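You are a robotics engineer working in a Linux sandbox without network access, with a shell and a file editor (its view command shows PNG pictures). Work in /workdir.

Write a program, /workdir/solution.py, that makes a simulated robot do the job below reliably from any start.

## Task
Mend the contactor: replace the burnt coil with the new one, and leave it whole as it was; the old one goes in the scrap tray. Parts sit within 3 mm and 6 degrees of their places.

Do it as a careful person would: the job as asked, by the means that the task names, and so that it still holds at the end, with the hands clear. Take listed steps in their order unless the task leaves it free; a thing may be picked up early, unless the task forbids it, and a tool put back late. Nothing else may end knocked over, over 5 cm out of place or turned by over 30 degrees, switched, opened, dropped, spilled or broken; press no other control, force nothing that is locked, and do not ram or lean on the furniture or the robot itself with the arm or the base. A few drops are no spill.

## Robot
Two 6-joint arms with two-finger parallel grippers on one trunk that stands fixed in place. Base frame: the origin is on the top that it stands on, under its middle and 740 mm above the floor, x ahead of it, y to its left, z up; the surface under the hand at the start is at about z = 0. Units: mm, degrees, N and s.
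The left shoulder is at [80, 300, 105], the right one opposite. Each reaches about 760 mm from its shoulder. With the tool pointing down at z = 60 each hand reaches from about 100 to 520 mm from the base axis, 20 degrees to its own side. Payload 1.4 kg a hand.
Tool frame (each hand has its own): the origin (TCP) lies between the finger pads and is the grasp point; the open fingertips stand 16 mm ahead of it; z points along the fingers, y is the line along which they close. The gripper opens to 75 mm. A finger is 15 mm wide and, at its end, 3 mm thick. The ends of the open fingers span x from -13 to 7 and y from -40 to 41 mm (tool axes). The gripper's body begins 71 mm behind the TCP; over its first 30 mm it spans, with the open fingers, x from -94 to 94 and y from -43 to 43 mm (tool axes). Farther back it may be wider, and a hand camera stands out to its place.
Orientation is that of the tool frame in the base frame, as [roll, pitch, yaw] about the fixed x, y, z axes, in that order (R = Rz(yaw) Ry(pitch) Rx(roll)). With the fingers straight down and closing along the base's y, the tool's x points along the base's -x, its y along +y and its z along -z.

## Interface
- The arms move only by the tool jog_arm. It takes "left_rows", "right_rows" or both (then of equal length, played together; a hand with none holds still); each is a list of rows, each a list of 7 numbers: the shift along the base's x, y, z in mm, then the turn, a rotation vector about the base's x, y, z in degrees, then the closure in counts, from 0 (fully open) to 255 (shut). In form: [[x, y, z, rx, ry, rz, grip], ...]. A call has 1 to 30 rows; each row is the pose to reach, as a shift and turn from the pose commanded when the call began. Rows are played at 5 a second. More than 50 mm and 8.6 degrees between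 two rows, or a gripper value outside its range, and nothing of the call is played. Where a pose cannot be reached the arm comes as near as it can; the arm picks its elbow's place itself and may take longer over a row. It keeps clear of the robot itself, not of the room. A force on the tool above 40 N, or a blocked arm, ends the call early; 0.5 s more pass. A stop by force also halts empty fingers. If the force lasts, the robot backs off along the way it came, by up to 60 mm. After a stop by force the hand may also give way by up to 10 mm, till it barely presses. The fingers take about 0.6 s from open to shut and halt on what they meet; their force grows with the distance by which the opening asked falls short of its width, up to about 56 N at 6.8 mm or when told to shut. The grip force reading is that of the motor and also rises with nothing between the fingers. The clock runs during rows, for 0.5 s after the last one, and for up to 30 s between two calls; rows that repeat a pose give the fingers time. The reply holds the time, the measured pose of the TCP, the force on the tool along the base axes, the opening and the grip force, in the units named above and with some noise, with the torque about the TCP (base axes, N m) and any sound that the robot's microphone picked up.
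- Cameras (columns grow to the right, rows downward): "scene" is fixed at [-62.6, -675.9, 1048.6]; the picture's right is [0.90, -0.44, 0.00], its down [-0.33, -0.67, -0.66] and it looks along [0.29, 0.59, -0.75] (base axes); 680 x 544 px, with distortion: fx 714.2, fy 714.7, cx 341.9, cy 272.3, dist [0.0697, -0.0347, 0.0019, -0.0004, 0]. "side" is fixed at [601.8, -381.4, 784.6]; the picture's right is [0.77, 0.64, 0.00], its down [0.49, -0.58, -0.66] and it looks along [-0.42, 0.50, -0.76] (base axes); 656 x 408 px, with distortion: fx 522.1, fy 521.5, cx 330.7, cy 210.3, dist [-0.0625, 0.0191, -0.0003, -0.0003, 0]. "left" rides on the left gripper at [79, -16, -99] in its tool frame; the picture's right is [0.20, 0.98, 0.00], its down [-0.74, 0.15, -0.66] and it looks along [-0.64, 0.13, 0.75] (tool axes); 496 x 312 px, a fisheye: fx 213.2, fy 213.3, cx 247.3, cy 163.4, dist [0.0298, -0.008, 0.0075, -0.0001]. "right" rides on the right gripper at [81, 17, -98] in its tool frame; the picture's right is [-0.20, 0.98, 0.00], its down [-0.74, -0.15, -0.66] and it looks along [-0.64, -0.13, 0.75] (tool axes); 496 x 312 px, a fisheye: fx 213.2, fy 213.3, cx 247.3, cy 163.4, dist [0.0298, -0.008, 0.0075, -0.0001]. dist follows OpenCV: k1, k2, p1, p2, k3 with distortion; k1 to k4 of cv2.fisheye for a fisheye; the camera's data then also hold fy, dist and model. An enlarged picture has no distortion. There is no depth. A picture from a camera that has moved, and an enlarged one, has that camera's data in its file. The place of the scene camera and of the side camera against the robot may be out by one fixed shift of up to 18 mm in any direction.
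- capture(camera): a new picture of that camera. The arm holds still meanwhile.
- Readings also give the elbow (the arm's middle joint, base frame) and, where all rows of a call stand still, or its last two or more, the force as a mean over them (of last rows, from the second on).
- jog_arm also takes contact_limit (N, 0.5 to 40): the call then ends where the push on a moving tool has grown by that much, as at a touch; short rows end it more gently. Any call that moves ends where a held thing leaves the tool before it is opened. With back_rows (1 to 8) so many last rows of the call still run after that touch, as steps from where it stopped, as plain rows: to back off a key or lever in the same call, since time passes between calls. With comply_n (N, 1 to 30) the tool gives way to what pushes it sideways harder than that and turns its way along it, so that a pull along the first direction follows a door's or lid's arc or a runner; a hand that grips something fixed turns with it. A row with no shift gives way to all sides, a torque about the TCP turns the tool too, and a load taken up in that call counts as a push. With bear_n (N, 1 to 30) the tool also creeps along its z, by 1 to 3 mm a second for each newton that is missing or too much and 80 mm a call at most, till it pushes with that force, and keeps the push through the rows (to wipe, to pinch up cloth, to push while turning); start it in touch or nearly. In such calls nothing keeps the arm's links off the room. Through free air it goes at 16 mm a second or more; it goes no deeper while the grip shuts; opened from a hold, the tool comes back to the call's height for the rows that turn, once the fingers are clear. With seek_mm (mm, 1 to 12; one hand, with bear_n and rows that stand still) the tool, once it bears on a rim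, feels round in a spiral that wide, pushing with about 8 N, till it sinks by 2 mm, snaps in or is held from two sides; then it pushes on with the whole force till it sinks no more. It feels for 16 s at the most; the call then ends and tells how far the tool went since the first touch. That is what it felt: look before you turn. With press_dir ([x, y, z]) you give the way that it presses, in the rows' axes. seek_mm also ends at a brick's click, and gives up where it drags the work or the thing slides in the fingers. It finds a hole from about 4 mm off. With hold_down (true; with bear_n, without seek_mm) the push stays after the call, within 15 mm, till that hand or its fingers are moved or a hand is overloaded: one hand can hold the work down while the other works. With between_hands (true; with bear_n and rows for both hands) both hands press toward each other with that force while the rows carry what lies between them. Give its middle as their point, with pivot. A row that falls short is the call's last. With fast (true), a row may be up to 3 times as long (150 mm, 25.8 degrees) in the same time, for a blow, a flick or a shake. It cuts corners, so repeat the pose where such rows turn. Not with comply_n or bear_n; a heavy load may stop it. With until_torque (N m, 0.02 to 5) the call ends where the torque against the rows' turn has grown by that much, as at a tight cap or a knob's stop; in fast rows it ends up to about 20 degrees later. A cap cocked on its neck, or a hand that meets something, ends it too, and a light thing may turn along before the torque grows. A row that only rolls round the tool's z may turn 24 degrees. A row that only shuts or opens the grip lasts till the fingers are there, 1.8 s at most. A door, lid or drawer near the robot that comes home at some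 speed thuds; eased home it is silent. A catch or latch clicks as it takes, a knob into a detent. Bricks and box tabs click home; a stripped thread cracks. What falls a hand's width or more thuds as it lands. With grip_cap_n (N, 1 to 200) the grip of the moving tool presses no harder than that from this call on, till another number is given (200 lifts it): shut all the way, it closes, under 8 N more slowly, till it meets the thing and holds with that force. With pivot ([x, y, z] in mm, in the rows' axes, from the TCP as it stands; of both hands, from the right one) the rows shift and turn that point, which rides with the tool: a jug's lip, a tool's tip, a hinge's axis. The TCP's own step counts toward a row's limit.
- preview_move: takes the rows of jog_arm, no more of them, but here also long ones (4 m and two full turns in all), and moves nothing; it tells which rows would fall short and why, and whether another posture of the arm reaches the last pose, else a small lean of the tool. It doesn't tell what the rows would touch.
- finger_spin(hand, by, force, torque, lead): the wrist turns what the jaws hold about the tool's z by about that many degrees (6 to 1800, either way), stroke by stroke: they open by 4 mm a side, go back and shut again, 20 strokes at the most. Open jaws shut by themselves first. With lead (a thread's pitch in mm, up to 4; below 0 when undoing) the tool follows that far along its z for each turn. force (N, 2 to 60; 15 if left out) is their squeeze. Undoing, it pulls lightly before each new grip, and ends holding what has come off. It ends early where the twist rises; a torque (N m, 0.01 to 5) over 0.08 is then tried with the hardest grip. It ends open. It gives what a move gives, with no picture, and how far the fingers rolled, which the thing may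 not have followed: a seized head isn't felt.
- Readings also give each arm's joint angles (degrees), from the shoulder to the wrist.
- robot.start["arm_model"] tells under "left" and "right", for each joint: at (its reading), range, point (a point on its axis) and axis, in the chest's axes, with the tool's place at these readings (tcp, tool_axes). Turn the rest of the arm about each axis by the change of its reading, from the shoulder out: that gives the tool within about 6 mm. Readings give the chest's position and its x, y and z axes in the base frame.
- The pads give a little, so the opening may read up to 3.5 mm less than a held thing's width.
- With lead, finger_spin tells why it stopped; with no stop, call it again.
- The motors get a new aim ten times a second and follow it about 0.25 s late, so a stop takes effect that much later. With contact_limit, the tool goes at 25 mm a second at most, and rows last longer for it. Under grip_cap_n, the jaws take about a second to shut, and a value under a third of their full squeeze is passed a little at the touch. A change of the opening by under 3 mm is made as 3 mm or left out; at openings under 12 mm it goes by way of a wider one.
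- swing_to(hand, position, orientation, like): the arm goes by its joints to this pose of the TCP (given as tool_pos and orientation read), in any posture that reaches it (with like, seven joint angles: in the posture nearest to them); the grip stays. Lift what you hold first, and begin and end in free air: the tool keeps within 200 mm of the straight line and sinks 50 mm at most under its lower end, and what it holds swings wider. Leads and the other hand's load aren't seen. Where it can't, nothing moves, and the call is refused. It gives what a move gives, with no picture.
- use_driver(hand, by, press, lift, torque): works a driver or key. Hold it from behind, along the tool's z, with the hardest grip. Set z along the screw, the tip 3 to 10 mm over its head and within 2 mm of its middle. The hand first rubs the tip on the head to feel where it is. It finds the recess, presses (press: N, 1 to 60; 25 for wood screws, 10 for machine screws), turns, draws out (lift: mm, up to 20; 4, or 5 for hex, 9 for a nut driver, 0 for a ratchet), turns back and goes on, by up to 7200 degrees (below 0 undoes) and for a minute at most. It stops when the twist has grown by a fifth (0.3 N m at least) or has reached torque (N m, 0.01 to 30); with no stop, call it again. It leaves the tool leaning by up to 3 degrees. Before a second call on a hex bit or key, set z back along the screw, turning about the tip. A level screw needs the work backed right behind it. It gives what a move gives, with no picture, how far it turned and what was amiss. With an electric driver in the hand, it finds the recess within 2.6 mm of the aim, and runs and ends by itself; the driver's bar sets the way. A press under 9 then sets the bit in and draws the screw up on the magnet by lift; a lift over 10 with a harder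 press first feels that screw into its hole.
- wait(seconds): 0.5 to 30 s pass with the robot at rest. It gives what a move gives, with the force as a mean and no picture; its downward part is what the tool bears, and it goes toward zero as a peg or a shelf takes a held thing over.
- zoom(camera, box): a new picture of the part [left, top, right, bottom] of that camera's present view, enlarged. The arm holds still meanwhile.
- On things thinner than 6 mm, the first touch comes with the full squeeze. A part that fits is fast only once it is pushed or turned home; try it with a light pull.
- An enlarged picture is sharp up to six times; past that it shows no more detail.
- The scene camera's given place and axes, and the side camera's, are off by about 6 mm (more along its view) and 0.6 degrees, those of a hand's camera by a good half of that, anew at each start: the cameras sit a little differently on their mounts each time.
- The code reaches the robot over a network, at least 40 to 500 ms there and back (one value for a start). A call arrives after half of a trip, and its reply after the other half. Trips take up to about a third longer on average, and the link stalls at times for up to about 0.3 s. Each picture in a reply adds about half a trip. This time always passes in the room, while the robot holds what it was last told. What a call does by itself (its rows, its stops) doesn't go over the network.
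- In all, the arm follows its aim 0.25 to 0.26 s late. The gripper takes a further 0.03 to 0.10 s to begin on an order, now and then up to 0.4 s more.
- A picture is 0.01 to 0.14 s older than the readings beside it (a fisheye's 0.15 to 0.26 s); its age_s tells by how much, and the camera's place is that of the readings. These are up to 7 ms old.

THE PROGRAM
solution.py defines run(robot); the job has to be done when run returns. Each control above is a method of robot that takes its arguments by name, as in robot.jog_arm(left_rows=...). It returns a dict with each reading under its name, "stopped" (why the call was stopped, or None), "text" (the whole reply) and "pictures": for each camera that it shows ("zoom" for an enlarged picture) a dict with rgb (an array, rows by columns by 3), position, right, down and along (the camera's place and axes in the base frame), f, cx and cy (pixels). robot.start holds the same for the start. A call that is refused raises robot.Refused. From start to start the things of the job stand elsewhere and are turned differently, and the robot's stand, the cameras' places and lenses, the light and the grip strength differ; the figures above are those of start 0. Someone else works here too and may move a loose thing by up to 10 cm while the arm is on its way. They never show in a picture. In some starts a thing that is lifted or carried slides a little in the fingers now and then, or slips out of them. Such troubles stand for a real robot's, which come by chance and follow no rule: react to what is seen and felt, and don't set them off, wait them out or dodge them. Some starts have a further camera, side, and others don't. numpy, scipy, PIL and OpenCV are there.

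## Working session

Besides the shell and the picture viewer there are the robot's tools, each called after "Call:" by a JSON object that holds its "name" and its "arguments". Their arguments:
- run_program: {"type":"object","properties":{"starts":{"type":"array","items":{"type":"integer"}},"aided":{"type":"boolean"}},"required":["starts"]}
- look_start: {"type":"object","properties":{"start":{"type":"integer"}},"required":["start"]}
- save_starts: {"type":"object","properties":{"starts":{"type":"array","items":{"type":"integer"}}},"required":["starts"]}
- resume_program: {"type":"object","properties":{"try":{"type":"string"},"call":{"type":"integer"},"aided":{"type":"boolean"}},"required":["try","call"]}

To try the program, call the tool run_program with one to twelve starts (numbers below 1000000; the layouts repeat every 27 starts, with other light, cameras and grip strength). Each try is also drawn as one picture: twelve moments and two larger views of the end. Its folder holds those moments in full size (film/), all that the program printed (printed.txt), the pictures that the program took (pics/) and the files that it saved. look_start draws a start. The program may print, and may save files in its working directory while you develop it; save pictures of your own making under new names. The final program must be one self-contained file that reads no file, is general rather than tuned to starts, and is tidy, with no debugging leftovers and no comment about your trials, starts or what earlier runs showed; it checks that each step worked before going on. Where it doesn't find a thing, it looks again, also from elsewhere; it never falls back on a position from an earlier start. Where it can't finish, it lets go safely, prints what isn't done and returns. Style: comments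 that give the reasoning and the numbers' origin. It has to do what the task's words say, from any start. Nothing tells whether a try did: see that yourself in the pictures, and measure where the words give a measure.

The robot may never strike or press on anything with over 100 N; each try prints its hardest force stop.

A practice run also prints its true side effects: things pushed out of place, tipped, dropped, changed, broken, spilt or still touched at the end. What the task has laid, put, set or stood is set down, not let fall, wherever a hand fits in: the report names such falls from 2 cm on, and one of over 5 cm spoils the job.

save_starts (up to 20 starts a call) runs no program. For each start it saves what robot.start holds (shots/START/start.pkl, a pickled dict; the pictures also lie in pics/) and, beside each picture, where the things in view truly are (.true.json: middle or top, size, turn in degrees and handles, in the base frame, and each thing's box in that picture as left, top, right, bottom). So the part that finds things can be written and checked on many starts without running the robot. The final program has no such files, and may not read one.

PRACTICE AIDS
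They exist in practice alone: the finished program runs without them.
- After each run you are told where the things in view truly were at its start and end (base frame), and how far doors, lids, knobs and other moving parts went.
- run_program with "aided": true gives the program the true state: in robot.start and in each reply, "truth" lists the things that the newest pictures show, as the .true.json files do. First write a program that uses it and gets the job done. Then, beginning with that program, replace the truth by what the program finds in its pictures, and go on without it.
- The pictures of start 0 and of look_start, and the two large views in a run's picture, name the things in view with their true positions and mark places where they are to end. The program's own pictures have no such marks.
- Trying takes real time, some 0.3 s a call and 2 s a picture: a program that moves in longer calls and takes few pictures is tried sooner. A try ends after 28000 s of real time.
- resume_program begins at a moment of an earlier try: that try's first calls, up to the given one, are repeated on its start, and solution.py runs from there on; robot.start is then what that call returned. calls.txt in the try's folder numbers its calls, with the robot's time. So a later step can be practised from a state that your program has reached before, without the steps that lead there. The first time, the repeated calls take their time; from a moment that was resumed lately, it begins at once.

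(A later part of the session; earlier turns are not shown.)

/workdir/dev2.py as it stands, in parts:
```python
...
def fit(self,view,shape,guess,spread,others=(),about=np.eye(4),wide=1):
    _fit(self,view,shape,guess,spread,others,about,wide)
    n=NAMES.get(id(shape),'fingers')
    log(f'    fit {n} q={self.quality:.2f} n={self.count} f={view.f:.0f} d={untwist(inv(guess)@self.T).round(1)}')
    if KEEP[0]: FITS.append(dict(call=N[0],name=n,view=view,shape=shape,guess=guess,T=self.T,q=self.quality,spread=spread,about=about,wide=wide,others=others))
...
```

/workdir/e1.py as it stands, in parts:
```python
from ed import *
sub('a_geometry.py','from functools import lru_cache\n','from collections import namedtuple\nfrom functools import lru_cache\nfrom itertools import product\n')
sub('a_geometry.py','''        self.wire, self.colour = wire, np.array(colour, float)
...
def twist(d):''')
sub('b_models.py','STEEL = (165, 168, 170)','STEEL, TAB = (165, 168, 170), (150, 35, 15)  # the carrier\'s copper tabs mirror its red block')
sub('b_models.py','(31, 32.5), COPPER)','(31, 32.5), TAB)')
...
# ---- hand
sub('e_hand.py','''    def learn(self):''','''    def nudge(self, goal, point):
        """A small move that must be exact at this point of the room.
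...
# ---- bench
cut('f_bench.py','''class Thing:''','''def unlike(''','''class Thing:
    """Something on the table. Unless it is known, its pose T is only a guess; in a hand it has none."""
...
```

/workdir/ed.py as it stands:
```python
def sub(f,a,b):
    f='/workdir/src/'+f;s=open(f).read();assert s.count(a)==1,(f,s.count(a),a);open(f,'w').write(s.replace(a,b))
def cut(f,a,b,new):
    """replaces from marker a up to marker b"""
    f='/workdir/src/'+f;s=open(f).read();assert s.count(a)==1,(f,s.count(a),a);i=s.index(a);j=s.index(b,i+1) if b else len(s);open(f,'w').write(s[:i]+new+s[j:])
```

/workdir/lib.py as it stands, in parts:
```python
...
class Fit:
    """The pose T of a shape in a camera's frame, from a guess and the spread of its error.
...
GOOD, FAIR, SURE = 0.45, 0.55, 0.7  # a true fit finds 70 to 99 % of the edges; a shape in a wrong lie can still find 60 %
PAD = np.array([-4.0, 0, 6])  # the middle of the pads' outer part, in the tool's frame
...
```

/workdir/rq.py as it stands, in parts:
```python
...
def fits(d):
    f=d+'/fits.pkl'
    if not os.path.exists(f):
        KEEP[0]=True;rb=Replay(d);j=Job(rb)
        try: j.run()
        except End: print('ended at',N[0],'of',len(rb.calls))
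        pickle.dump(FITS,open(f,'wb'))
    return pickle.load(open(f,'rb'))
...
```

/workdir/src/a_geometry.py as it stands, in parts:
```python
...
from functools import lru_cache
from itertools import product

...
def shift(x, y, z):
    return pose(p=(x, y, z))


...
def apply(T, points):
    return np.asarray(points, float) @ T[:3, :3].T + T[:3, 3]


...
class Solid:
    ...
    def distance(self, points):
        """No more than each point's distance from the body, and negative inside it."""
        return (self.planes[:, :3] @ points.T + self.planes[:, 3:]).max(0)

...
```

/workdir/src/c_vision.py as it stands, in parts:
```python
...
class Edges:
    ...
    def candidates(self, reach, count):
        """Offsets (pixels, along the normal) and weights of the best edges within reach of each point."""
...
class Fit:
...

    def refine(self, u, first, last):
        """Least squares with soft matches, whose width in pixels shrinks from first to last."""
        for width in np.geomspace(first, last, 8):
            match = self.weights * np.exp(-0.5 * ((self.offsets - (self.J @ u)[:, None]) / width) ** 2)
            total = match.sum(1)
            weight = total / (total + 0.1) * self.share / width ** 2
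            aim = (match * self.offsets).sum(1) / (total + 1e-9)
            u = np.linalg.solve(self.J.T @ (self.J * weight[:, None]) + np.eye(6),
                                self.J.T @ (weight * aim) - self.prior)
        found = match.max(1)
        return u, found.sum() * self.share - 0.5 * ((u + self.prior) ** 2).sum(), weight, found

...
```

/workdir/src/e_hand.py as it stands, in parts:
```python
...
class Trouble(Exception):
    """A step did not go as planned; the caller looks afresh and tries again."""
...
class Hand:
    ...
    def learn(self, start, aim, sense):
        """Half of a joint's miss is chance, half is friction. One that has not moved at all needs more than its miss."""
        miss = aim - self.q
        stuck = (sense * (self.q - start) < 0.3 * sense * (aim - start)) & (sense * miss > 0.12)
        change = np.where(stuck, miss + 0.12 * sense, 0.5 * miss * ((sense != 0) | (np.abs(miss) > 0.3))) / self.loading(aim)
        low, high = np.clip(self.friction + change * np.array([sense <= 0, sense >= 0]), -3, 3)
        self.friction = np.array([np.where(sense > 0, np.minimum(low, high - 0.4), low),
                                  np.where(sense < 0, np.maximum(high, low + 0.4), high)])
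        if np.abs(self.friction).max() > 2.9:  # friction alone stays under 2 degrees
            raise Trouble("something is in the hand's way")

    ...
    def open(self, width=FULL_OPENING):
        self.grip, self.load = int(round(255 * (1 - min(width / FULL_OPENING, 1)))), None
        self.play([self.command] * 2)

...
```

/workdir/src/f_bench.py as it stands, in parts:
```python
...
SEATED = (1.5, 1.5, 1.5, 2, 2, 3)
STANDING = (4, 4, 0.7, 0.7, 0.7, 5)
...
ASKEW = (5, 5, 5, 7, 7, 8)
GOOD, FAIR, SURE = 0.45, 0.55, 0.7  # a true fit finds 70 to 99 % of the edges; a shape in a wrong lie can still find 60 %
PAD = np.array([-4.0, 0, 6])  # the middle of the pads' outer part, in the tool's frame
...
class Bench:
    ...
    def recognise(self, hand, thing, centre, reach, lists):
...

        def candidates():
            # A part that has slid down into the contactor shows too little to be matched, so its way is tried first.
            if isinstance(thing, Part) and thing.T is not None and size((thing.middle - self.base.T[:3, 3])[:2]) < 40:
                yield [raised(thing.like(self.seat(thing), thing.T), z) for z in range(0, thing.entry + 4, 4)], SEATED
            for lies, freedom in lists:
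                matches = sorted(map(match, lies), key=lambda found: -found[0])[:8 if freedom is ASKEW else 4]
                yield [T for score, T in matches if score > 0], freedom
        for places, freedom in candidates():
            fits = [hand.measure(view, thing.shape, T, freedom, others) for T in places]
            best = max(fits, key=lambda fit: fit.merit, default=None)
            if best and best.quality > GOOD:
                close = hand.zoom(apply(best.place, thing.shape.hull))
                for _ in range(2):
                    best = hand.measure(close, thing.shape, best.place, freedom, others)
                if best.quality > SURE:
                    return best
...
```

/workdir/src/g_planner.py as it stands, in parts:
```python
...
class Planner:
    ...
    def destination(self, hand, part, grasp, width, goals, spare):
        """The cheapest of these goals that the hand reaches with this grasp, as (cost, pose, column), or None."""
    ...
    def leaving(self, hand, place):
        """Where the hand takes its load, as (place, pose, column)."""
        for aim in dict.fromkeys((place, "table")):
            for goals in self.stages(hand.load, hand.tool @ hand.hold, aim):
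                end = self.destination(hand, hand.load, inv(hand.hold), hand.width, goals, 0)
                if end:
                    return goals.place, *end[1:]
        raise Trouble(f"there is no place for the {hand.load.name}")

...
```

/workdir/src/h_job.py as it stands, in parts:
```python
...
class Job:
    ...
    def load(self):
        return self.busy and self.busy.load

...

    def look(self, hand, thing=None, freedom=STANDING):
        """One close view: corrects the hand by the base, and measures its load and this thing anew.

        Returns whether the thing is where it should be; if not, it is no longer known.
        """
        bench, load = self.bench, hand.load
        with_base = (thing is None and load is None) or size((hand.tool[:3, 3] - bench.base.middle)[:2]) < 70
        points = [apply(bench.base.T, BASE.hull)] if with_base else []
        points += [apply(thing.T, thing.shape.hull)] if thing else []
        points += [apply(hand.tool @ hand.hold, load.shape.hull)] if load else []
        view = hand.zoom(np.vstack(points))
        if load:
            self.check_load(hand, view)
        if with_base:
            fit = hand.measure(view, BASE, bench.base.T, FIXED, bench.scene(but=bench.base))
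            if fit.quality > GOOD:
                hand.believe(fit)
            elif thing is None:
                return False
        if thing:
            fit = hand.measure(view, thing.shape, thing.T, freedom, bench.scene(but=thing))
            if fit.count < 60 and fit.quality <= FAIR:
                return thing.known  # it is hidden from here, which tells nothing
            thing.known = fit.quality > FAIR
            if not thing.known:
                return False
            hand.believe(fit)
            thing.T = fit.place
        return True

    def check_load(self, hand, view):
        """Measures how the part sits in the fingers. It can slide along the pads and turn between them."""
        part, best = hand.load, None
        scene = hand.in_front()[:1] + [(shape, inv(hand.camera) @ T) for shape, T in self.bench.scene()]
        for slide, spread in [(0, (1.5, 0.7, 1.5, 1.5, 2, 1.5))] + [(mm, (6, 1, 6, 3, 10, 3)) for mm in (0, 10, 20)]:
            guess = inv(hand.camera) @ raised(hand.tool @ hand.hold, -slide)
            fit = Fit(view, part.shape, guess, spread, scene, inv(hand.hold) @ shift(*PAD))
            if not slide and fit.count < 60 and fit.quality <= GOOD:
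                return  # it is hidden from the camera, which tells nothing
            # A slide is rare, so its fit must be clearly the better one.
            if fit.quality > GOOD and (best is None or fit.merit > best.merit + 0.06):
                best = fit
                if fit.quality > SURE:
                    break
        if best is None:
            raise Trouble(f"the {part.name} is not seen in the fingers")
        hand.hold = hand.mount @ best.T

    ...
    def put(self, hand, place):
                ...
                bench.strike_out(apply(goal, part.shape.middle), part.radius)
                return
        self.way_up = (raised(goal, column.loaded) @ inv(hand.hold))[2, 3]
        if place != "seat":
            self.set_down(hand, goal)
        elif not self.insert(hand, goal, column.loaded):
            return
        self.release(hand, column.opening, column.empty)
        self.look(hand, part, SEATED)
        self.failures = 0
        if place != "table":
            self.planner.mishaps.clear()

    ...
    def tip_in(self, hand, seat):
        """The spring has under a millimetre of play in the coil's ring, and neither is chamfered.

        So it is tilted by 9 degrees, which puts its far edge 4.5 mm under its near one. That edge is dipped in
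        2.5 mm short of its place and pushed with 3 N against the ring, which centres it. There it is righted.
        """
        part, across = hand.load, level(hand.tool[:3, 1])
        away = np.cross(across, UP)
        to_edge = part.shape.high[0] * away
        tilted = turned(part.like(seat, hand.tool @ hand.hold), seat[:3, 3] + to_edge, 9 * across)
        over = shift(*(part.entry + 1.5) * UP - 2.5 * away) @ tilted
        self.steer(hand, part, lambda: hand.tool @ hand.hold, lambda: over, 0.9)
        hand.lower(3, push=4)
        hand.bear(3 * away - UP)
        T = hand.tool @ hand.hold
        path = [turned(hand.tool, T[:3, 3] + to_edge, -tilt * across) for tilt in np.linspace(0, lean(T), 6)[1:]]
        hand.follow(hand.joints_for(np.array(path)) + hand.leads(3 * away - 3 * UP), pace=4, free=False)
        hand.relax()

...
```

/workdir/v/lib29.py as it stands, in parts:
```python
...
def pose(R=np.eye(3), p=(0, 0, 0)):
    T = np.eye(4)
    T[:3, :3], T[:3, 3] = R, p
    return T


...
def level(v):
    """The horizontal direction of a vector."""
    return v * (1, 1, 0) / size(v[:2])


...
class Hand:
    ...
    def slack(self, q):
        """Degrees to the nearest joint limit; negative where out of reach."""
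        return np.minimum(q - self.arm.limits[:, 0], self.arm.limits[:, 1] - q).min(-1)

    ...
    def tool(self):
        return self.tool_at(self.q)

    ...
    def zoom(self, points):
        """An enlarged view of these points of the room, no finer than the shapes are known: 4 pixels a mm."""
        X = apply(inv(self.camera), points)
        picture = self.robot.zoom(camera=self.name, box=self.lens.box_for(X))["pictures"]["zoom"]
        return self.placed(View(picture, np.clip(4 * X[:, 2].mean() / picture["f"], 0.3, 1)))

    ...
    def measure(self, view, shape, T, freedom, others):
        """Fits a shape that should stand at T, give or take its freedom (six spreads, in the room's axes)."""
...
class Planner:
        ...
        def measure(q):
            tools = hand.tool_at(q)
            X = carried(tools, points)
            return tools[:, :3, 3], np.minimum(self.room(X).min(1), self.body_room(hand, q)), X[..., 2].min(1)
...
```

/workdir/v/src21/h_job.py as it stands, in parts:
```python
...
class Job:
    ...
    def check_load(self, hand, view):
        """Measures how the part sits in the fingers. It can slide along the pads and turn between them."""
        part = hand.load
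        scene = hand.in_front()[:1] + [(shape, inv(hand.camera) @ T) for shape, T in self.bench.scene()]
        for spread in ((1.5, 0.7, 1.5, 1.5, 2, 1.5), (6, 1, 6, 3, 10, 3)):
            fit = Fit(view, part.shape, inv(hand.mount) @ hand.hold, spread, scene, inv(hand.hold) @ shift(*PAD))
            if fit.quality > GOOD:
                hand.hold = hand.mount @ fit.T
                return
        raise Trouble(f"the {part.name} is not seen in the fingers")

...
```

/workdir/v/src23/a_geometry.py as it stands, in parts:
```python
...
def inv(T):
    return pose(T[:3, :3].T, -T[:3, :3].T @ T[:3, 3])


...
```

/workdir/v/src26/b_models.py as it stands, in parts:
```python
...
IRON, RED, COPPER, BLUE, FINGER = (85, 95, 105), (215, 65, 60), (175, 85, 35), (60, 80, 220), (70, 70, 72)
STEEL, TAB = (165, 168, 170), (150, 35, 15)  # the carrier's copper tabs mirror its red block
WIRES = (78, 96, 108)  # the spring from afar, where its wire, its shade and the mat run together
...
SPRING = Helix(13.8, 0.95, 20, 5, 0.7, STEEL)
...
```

```bash
cd /workdir && python3 - <<'E'
from ed import *
sub('b_models.py',"STEEL, TAB = (165, 168, 170)","STEEL, TAB = (140, 144, 148)")
sub('h_job.py','''            # A slide is rare, so its fit must be clearly the better one.
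            if fit.quality > GOOD and (best is None or fit.merit > best.merit + 0.06):''','''            # The pads must still be on the part. A slide is rare, so its fit must be clearly the better one.
            held = part.bulk[0].distance(apply(inv(hand.mount @ fit.T), [PAD]))[0] < 8
            if held and fit.quality > GOOD and (best is None or fit.merit > best.merit + 0.06):''')
# silent wrist limit
sub('e_hand.py','''        miss = aim - self.q
        stuck =''','''        miss = aim - self.q
        if miss[3] > 1.5 and self.q[3] > self.arm.limits[3, 1] - 10:  # that is not friction but the wrist's end
            self.arm.limits[3, 1] = self.q[3]
            return
        stuck =''')
sub('g_planner.py','''        for aim in dict.fromkeys((place, "table")):
            for goals in self.stages(hand.load, hand.tool @ hand.hold, aim):
                end = self.destination(hand, hand.load, inv(hand.hold), hand.width, goals, 0)
                if end:
                    return goals.place, *end[1:]
        raise Trouble(f"there is no place for the {hand.load.name}")''','''        part = hand.load
        stages = [self.stages(part, hand.tool @ hand.hold, aim) for aim in dict.fromkeys((place, "table"))]
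        # One that has turned too far in the fingers for all that is laid down in any way.
        for goals in chain(*stages, [self.goals(part, "table", part.rests)]):
            end = self.destination(hand, part, inv(hand.hold), hand.width, goals, 0)
            if end:
                return goals.place, *end[1:]
        raise Trouble(f"there is no place for the {part.name}")''')
sub('a_geometry.py',"import product","import chain, product")
E
python3 build.py; cat > t46.py <<'E'
from dev2 import *
import sys
D=pickle.load(open('v/springs.pkl','rb'))
F=pickle.load(open('runs/029_start12/fits.pkl','rb'))
X=[dict(next(f for f in F if f['call']==c and f['name']=='SPRING'),run='x') for c in (289,580,583)]
tr=[];fa=[]
for f in D[int(sys.argv[1])::2]+X:
    v=f['view'];v.smooth=v.smooth.astype(np.float32)
    t=Fit(v,SPRING,f['T'],(1.5,.7,1.5,1.5,2,1.5),f['others'],f['about'])
    if t.count<100: continue
    bad=[]
    for dz in (-20,-10,0):
        g=Fit(v,SPRING,f['T']@shift(0,0,dz),(6,1,6,3,10,3),f['others'],f['about'])
        if np.linalg.norm(apply(g.T,SPRING.hull)-apply(t.T,SPRING.hull),axis=1).max()>2.5: bad.append((g.merit,g.quality))
    b=max(bad,default=(0,0));tr.append((t.quality,t.merit));fa.append(b[::-1])
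    if t.quality<.65: print(f['run'],f['call'],round(t.quality,2),np.round(b,2))
tr=np.array(tr);fa=np.array(fa)
print(len(tr),'true q',np.percentile(tr[:,0],[0,5,25,50]),'false q',np.percentile(fa[:,0],[50,75,95,100]),'merit margin',np.percentile(tr[:,1]-fa[:,1],[0,5,25,50]),'last',tr[-3:].ravel(),fa[-3:].ravel())
E
export OMP_NUM_THREADS=1; python3 t46.py 0 & python3 t46.py 1; wait
```

```text
029_start3 115 0.62 [0.35 0.48]
029_start3 123 0.61 [0.41 0.55]
029_start4 121 0.63 [0.43 0.58]
90 true q [0.61 0.66 0.78 0.85] false q [0.6  0.76 0.84 0.92] merit margin [-0.03  0.01  0.12  0.2 ] last [0.68 0.58 0.78 0.66 0.69 0.59] [0.76 0.6  0.8  0.57 0.8  0.62]
029_start3 118 0.62 [0.35 0.47]
029_start4 132 0.6 [0.45 0.53]
026_start13 300 0.0 [0. 0.]
89 true q [0.   0.68 0.78 0.87] false q [0.6  0.78 0.87 0.89] merit margin [-0.03  0.01  0.09  0.21] last [0.68 0.58 0.78 0.66 0.69 0.59] [0.76 0.6  0.8  0.57 0.8  0.62]
```

```bash
cd /workdir && python3 - <<'E'
from ed import *
sub('f_bench.py',"GOOD, FAIR, SURE = 0.45, 0.55, 0.7  # a true fit finds 70 to 99 % of the edges; a shape in a wrong lie can still find 60 %",
"# A true fit finds 70 to 99 % of the edges, but a shape in a wrong lie can still find 60 %, and the spring even more.\nGOOD, FAIR, SURE, CERTAIN = 0.45, 0.55, 0.7, 0.82")
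cut('f_bench.py',"        for places, freedom in candidates():",None,'''        best = None
        for places, freedom in candidates():
            fits = [hand.measure(view, thing.shape, T, freedom, others) for T in places]
            fit = max(fits, key=lambda fit: fit.merit, default=None)
            if fit and fit.quality > GOOD:
                close = hand.zoom(apply(fit.place, thing.shape.hull))
                for _ in range(2):
                    fit = hand.measure(close, thing.shape, fit.place, freedom, others)
                if fit.quality > SURE and fit.beats(best):
                    best = fit
            if best and best.quality > CERTAIN:
                break
        return best


''')
sub('c_vision.py','''    def refine(self, u, first, last):''','''    def beats(self, likelier):
        """Whether this fit is so clearly the better one that it replaces that of a likelier pose."""
        return likelier is None or self.merit > likelier.merit + 0.06

    def refine(self, u, first, last):''')
sub('h_job.py','''            # The pads must still be on the part. A slide is rare, so its fit must be clearly the better one.
            held = part.bulk[0].distance(apply(inv(hand.mount @ fit.T), [PAD]))[0] < 8
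            if held and fit.quality > GOOD and (best is None or fit.merit > best.merit + 0.06):''','''            on_pads = part.bulk[0].distance(apply(inv(hand.mount @ fit.T), [PAD]))[0] < 8
            if on_pads and fit.quality > GOOD and fit.beats(best):''')
sub('h_job.py',"def look(self, hand, thing=None, freedom=STANDING):","def look(self, hand, thing=None, freedom=STANDING, needed=FAIR):")
sub('h_job.py',"thing.known = fit.quality > FAIR","thing.known = fit.quality > needed")
sub('h_job.py',"        self.look(hand, part, SEATED)\n        self.failures = 0","        self.look(hand, part, SEATED, SURE if part is bench.spring else FAIR)\n        self.failures = 0")
sub('h_job.py','''        part, across = hand.load, level(hand.tool[:3, 1])
''','''        part = hand.load
        across = level(hand.tool[:3, 1]) * (1 if hand.slack(hand.q) > 10 else -1)  # or the other way, for the wrist
''')
E
python3 build.py; awk -F'[][]' '$2>=173 && $2<=330' runs/029_start3/log.txt | grep -v "fit BASE\|route\|in seat\|steer\|gap\|nudge\|straight\|lacking" | cut -c1-125 | head -120
```

```text
[173]     fit OLD_COIL q=0.84 n=605 f=605 d=[ 1.7 -0.8 -1.  -0.5 -2.1  0.2]
[173] > take burnt coil tray t=300.8
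[173]   taking right q=[-20.  25. 101.  55.  72.  69.] grasp=[  0.   2.  27.  16.  16. -89.] w=38 (35, 15, 58)
[176]     fit OLD_COIL q=0.90 n=577 f=646 d=[-4.8 -2.4 -0.6  0.3  1.1  0.3]
[179]     fit OLD_COIL q=0.88 n=480 f=522 d=[-0.7  0.7 -0.8  0.1  0.3  0.1]
[182]     fit OLD_COIL q=0.90 n=571 f=516 d=[ 0.1  0.1  0.3 -0.1 -0.1 -0. ]
[183]   shut w 37.7
[186]     fit OLD_COIL q=0.35 n=473 f=515 d=[ 0.5  0.7 -5.6  0.   0.4 -0.1]
[186]     fit OLD_COIL q=0.80 n=456 f=515 d=[  0.5  -0.4 -15.7   0.5   0.6  -0.1]
[186] > put right tray t=321.4
[187]   rise to 54.8 got 52.7 slack 25.8
[188]     fit OLD_COIL q=0.64 n=461 f=573 d=[-0.  -0.  -0.3  0.1 -0.3 -0.1]
[188]     fit OLD_COIL q=0.64 n=461 f=573 d=[ 0.  -0.  -0.3  0.1 -0.3 -0.1]
[188]     fit OLD_COIL q=0.64 n=460 f=573 d=[-0.1 -0.1  9.7  0.1 -0.4 -0.1]
[188]     fit OLD_COIL q=0.65 n=460 f=573 d=[-0.2 -0.1 19.7  0.2 -0.4 -0.1]
[188]   leaving tray [ 264. -312.    4.    0.    0.   90.] q=[ -3.   9. 119.  67.  91.  -3.] hold=[  0.    1.7  42.   15.4  1
[189] !! jog_arm stopped in row 12 (right hand): the held thing left the tool; the commanded pose is now the measured one []
[189] !! TROUBLE in carry: stopped in row 12 (right hand): the held thing left the tool; the commanded pose is now the measur
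[189] > recover  t=327.7
[192]   rise to 132.0 got 133.6 slack 5.7
[192] > find burnt coil t=331.9
[192] > pick_out right burnt coil   t=331.9
[193]     fit OLD_COIL q=0.42 n=424 f=408 d=[ 0.1  5.2  1.  -0.6 -0.6  1.9]
[193]     fit OLD_COIL q=0.42 n=424 f=408 d=[-0.1 -5.2  1.   0.6  0.6  1.9]
[193]     fit OLD_COIL q=0.35 n=417 f=408 d=[ -2.5  -0.3   0.3  -0.3  -0.  -13.1]
[193]     fit OLD_COIL q=0.42 n=423 f=408 d=[  0.9  -4.8   1.    0.7   0.6 -13.1]
[193]     fit OLD_COIL q=0.47 n=422 f=408 d=[-0.8 -4.3 -3.3  2.8  2.2 -2.2]
[193]     fit OLD_COIL q=0.60 n=327 f=408 d=[ 1.9 -0.7 -1.6 -4.7 -2.7 -3.2]
[193]     fit OLD_COIL q=0.23 n=546 f=408 d=[-3.7  3.5 -7.8  1.4  6.2  1.9]
[193]     fit OLD_COIL q=0.31 n=657 f=408 d=[  3.2   5.8   2.5  -7.9   3.2 -14.4]
[193]     fit OLD_COIL q=0.28 n=482 f=408 d=[ 1.1  6.6  5.3  4.5  8.6 -4.9]
[193]     fit OLD_COIL q=0.51 n=466 f=408 d=[ -1.1   1.6   4.6  -0.    7.8 -24.7]
[193]     fit OLD_COIL q=0.50 n=555 f=408 d=[-0.4 -3.3  1.5 -3.7  8.5 -0.3]
[194]     fit OLD_COIL q=0.53 n=499 f=939 d=[ 0.7  5.8  5.2  1.9 -0.   0.1]
[194]     fit OLD_COIL q=0.58 n=424 f=939 d=[ 0.1 -1.8 -0.5 -5.4 -0.2 -0.1]
[194]     fit OLD_COIL q=0.68 n=485 f=408 d=[ 3.9  8.4 -1.6  0.7 -1.  -5.8]
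[194]     fit OLD_COIL q=0.90 n=445 f=408 d=[ 1.9 -2.8 -1.5  3.1 -0.2 -0.3]
[194]     fit OLD_COIL q=0.71 n=485 f=408 d=[  3.4  -6.    0.6   1.1 -10.4 -10.2]
[194]     fit OLD_COIL q=0.91 n=450 f=408 d=[-1.9  4.3 -1.2 -6.2  0.2 -0.3]
[194]     fit OLD_COIL q=0.75 n=366 f=408 d=[-3.9 -8.2 -2.   0.1  9.7  1.8]
[194]     fit OLD_COIL q=0.62 n=491 f=408 d=[-1.   6.1  2.5 -0.  -1.2  3.2]
[194]     fit OLD_COIL q=0.68 n=489 f=408 d=[ -0.4  -5.    2.8  -0.9 -10.3  10.3]
[194]     fit OLD_COIL q=0.67 n=489 f=408 d=[-2.6 -5.1  2.7  1.   9.6 10.5]
[195]     fit OLD_COIL q=0.75 n=438 f=955 d=[-0.6  0.4  0.1 -0.2  0.5  0.1]
[195]     fit OLD_COIL q=0.74 n=439 f=955 d=[-0.1  0.1  0.1 -0.  -0.   0. ]
[195] > take burnt coil tray t=331.9
[195]   taking right q=[-4. 32. 93. 72. 92. -6.] grasp=[  7.   0.  21.   0. 110.   0.] w=46 (45, 15, 66)
[198]     fit OLD_COIL q=0.72 n=571 f=700 d=[-0.1  2.2  0.6  0.  -1.1 -0.1]
[201]     fit OLD_COIL q=0.80 n=606 f=542 d=[-0.7  0.2  0.1 -0.1  0.   0.1]
[204]     fit OLD_COIL q=0.80 n=605 f=522 d=[ 0.3  0.1  0.1  0.1 -0.1 -0.1]
[206]     fit OLD_COIL q=0.78 n=605 f=522 d=[-0.  -0.4  0.2 -0.1  0.1  0. ]
[207]   shut w 45.6
[210]     fit OLD_COIL q=0.78 n=606 f=522 d=[-0.2 -0.3 -0.1 -0.2 -0.   0.4]
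[210] > put right tray t=359.6
[210]   leaving tray [ 279. -313.   23.   -1.  -90.   -1.] q=[ -3.  11. 121.  64.  90.  -2.] hold=[  6.    0.   20.8   0.2 11
[212]     fit OLD_COIL q=0.83 n=606 f=523 d=[ 0.   0.1  0.1  0.   0.2 -0.2]
[213]   carry True
[214]     fit OLD_COIL q=0.74 n=609 f=385 d=[-0.4 -0.3 -0.2 -0.2  0.   0.7]
[214]     fit TRAY q=0.47 n=375 f=385 d=[-2.6  3.   0.2  1.8 -1.8  1. ]
[214] > pick_out right scrap tray   t=366.2
[215]     fit TRAY q=0.61 n=380 f=170 d=[ 1.6  0.7  0.1  1.4 -0.4 -1.2]
[215]     fit TRAY q=0.61 n=380 f=170 d=[-1.6 -0.7  0.1 -1.4  0.4 -1.2]
[215]     fit TRAY q=0.61 n=380 f=170 d=[ 1.4  1.1  0.1  1.5 -0.3 13.8]
[215]     fit TRAY q=0.61 n=380 f=170 d=[-1.4 -1.1  0.1 -1.5  0.3 13.8]
[216]     fit TRAY q=0.49 n=380 f=387 d=[ 0.4  3.3 -0.3  0.9 -1.3  0.3]
[216]     fit TRAY q=0.36 n=367 f=387 d=[3.1 2.5 2.  1.4 0.2 0.4]
[216] > put right table t=366.2
[216]   leaving table [ 334. -563.   19.  -71.  -68.  -71.] q=[-54.  39.  80.  72.  78.  35.] hold=[  6.4   0.2  20.9   0.8 1
[219]     fit OLD_COIL q=0.82 n=607 f=524 d=[-0.   0.2  0.1 -0.   0.1 -0.4]
[220]   carry True
[221]     fit OLD_COIL q=0.78 n=607 f=524 d=[-0.1 -0.  -0.  -0.  -0.   0. ]
[222] > set_down right  t=382.5
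[232]   lower 25.0 held=True z 15.0 F [ 0.7 -1.1 -0.3]
[234]   rise to 67.1 got 65.9 slack 4.8
[235]     fit OLD_COIL q=0.79 n=562 f=690 d=[ 1.   0.6  0.1  0.2 -1.8 -0.6]
[235] > find scrap tray t=397.3
[235] > pick_out right scrap tray   t=397.3
[239] > pick_out right scrap tray    t=407.5
[240]     fit TRAY q=0.92 n=481 f=320 d=[ 0.5 -0.1  0.1  0.2  0.1 -1.4]
[240]     fit TRAY q=0.92 n=481 f=320 d=[-0.5  0.1  0.1 -0.2 -0.1 -1.4]
[240]     fit TRAY q=0.94 n=481 f=320 d=[ 2.8  2.1  0.2  0.2 -0.  13.5]
[240]     fit TRAY q=0.95 n=483 f=320 d=[-2.9 -2.1  0.1 -0.2  0.  13.5]
[241]     fit TRAY q=0.94 n=461 f=643 d=[ 0.4  0.1 -0.6  0.2  0.5 -0.1]
[241]     fit TRAY q=0.94 n=461 f=643 d=[-0.8  0.4 -0.5  0.1  0.4  0. ]
[241] > take burnt coil tray t=407.5
[241]   taking right q=[-44.  15. 110.  41. 103.  46.] grasp=[ 5.  0. 25.  0. 75.  0.] w=46 (45, 20, 66)
[245]     fit OLD_COIL q=0.87 n=631 f=616 d=[ 2.2  4.7 -0.1 -0.6 -0.4 -0.3]
[248]     fit OLD_COIL q=0.88 n=603 f=527 d=[-0.1 -0.1  0.8 -0.1  0.1  0. ]
[249]   shut w 45.6
[252]     fit OLD_COIL q=0.85 n=604 f=523 d=[ 0.  -0.1 -0.1  0.   0.1 -0. ]
[252] > put right tray t=429.2
[252]   leaving table [ 125. -112.   10.    9.  -32.   29.] q=[ 58.  26. 112.  75.  71.  20.] hold=[ 6.9 -0.  24.8 -0.2 74.8 
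[255]     fit OLD_COIL q=0.77 n=604 f=523 d=[ 0.1  0.1  0.2 -0.   0.1  0. ]
[256]   carry True
[257]     fit OLD_COIL q=0.79 n=604 f=522 d=[ 0.  0.  0.  0. -0. -0.]
[258] > set_down right  t=445.7
[267]   lower 25.0 held=True z 9.4 F [ 0.5 -1.1  0.8]
[269]   rise to 68.7 got 70.4 slack 4.6
[270]     fit OLD_COIL q=0.64 n=389 f=668 d=[  9.9  -0.7 -12.7   0.1   5.2  -0.7]
[270] > take burnt coil tray t=459.2
[270]   taking right q=[ 62.   5. 123.  57.  83.  31.] grasp=[ 1.  0. 27.  0. 40.  0.] w=46 (35, 15, 66)
[273]     fit OLD_COIL q=0.55 n=305 f=648 d=[ 0.1 -0.9 -6.  -0.3  0.2  0.3]
[276]     fit OLD_COIL q=0.53 n=314 f=525 d=[ 2.2  0.7  0.4  0.6 -1.  -0.2]
[276] > recover  t=471.6
[278]   rise to 65.5 got 67.4 slack 14.0
[278] > find burnt coil t=475.4
[278] > pick_out right burnt coil   t=475.4
[279]     fit OLD_COIL q=0.81 n=605 f=344 d=[-1.3  1.1  4.5 -0.6  0.7  1.6]
[279]     fit OLD_COIL q=0.81 n=605 f=344 d=[ 1.3 -1.1  4.5  0.6 -0.7  1.6]
[279]     fit OLD_COIL q=0.81 n=605 f=344 d=[ -0.9   1.4   4.5  -0.6   0.8 -13.4]
[279]     fit OLD_COIL q=0.81 n=605 f=344 d=[  0.9  -1.4   4.5   0.6  -0.8 -13.4]
[280]     fit OLD_COIL q=0.82 n=601 f=658 d=[-1.8 -0.7  4.4 -0.9  0.2 -0.7]
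[280]     fit OLD_COIL q=0.81 n=607 f=658 d=[-1.2 -1.2  3.7 -0.8  0.2 -0.4]
[280] > take burnt coil tray t=475.4
[280]   taking right q=[ 61.  13. 119.  61.  80.  29.] grasp=[-2.  0. 27.  0. 20.  0.] w=46 (35, 15, 66)
[283]     fit OLD_COIL q=0.79 n=564 f=652 d=[-0.4 -0.6  0.3  0.1  0.2 -0.1]
[286]     fit OLD_COIL q=0.80 n=573 f=527 d=[-0.4  0.9 -0.1 -0.  -0.   0.2]
[289]     fit OLD_COIL q=0.81 n=577 f=516 d=[ 0.2 -0.5 -0.2 -0.1 -0.  -0.2]
[290]   shut w 45.6
[293]     fit OLD_COIL q=0.65 n=579 f=518 d=[ 0.5  0.8  0.   0.2  0.  -0. ]
```

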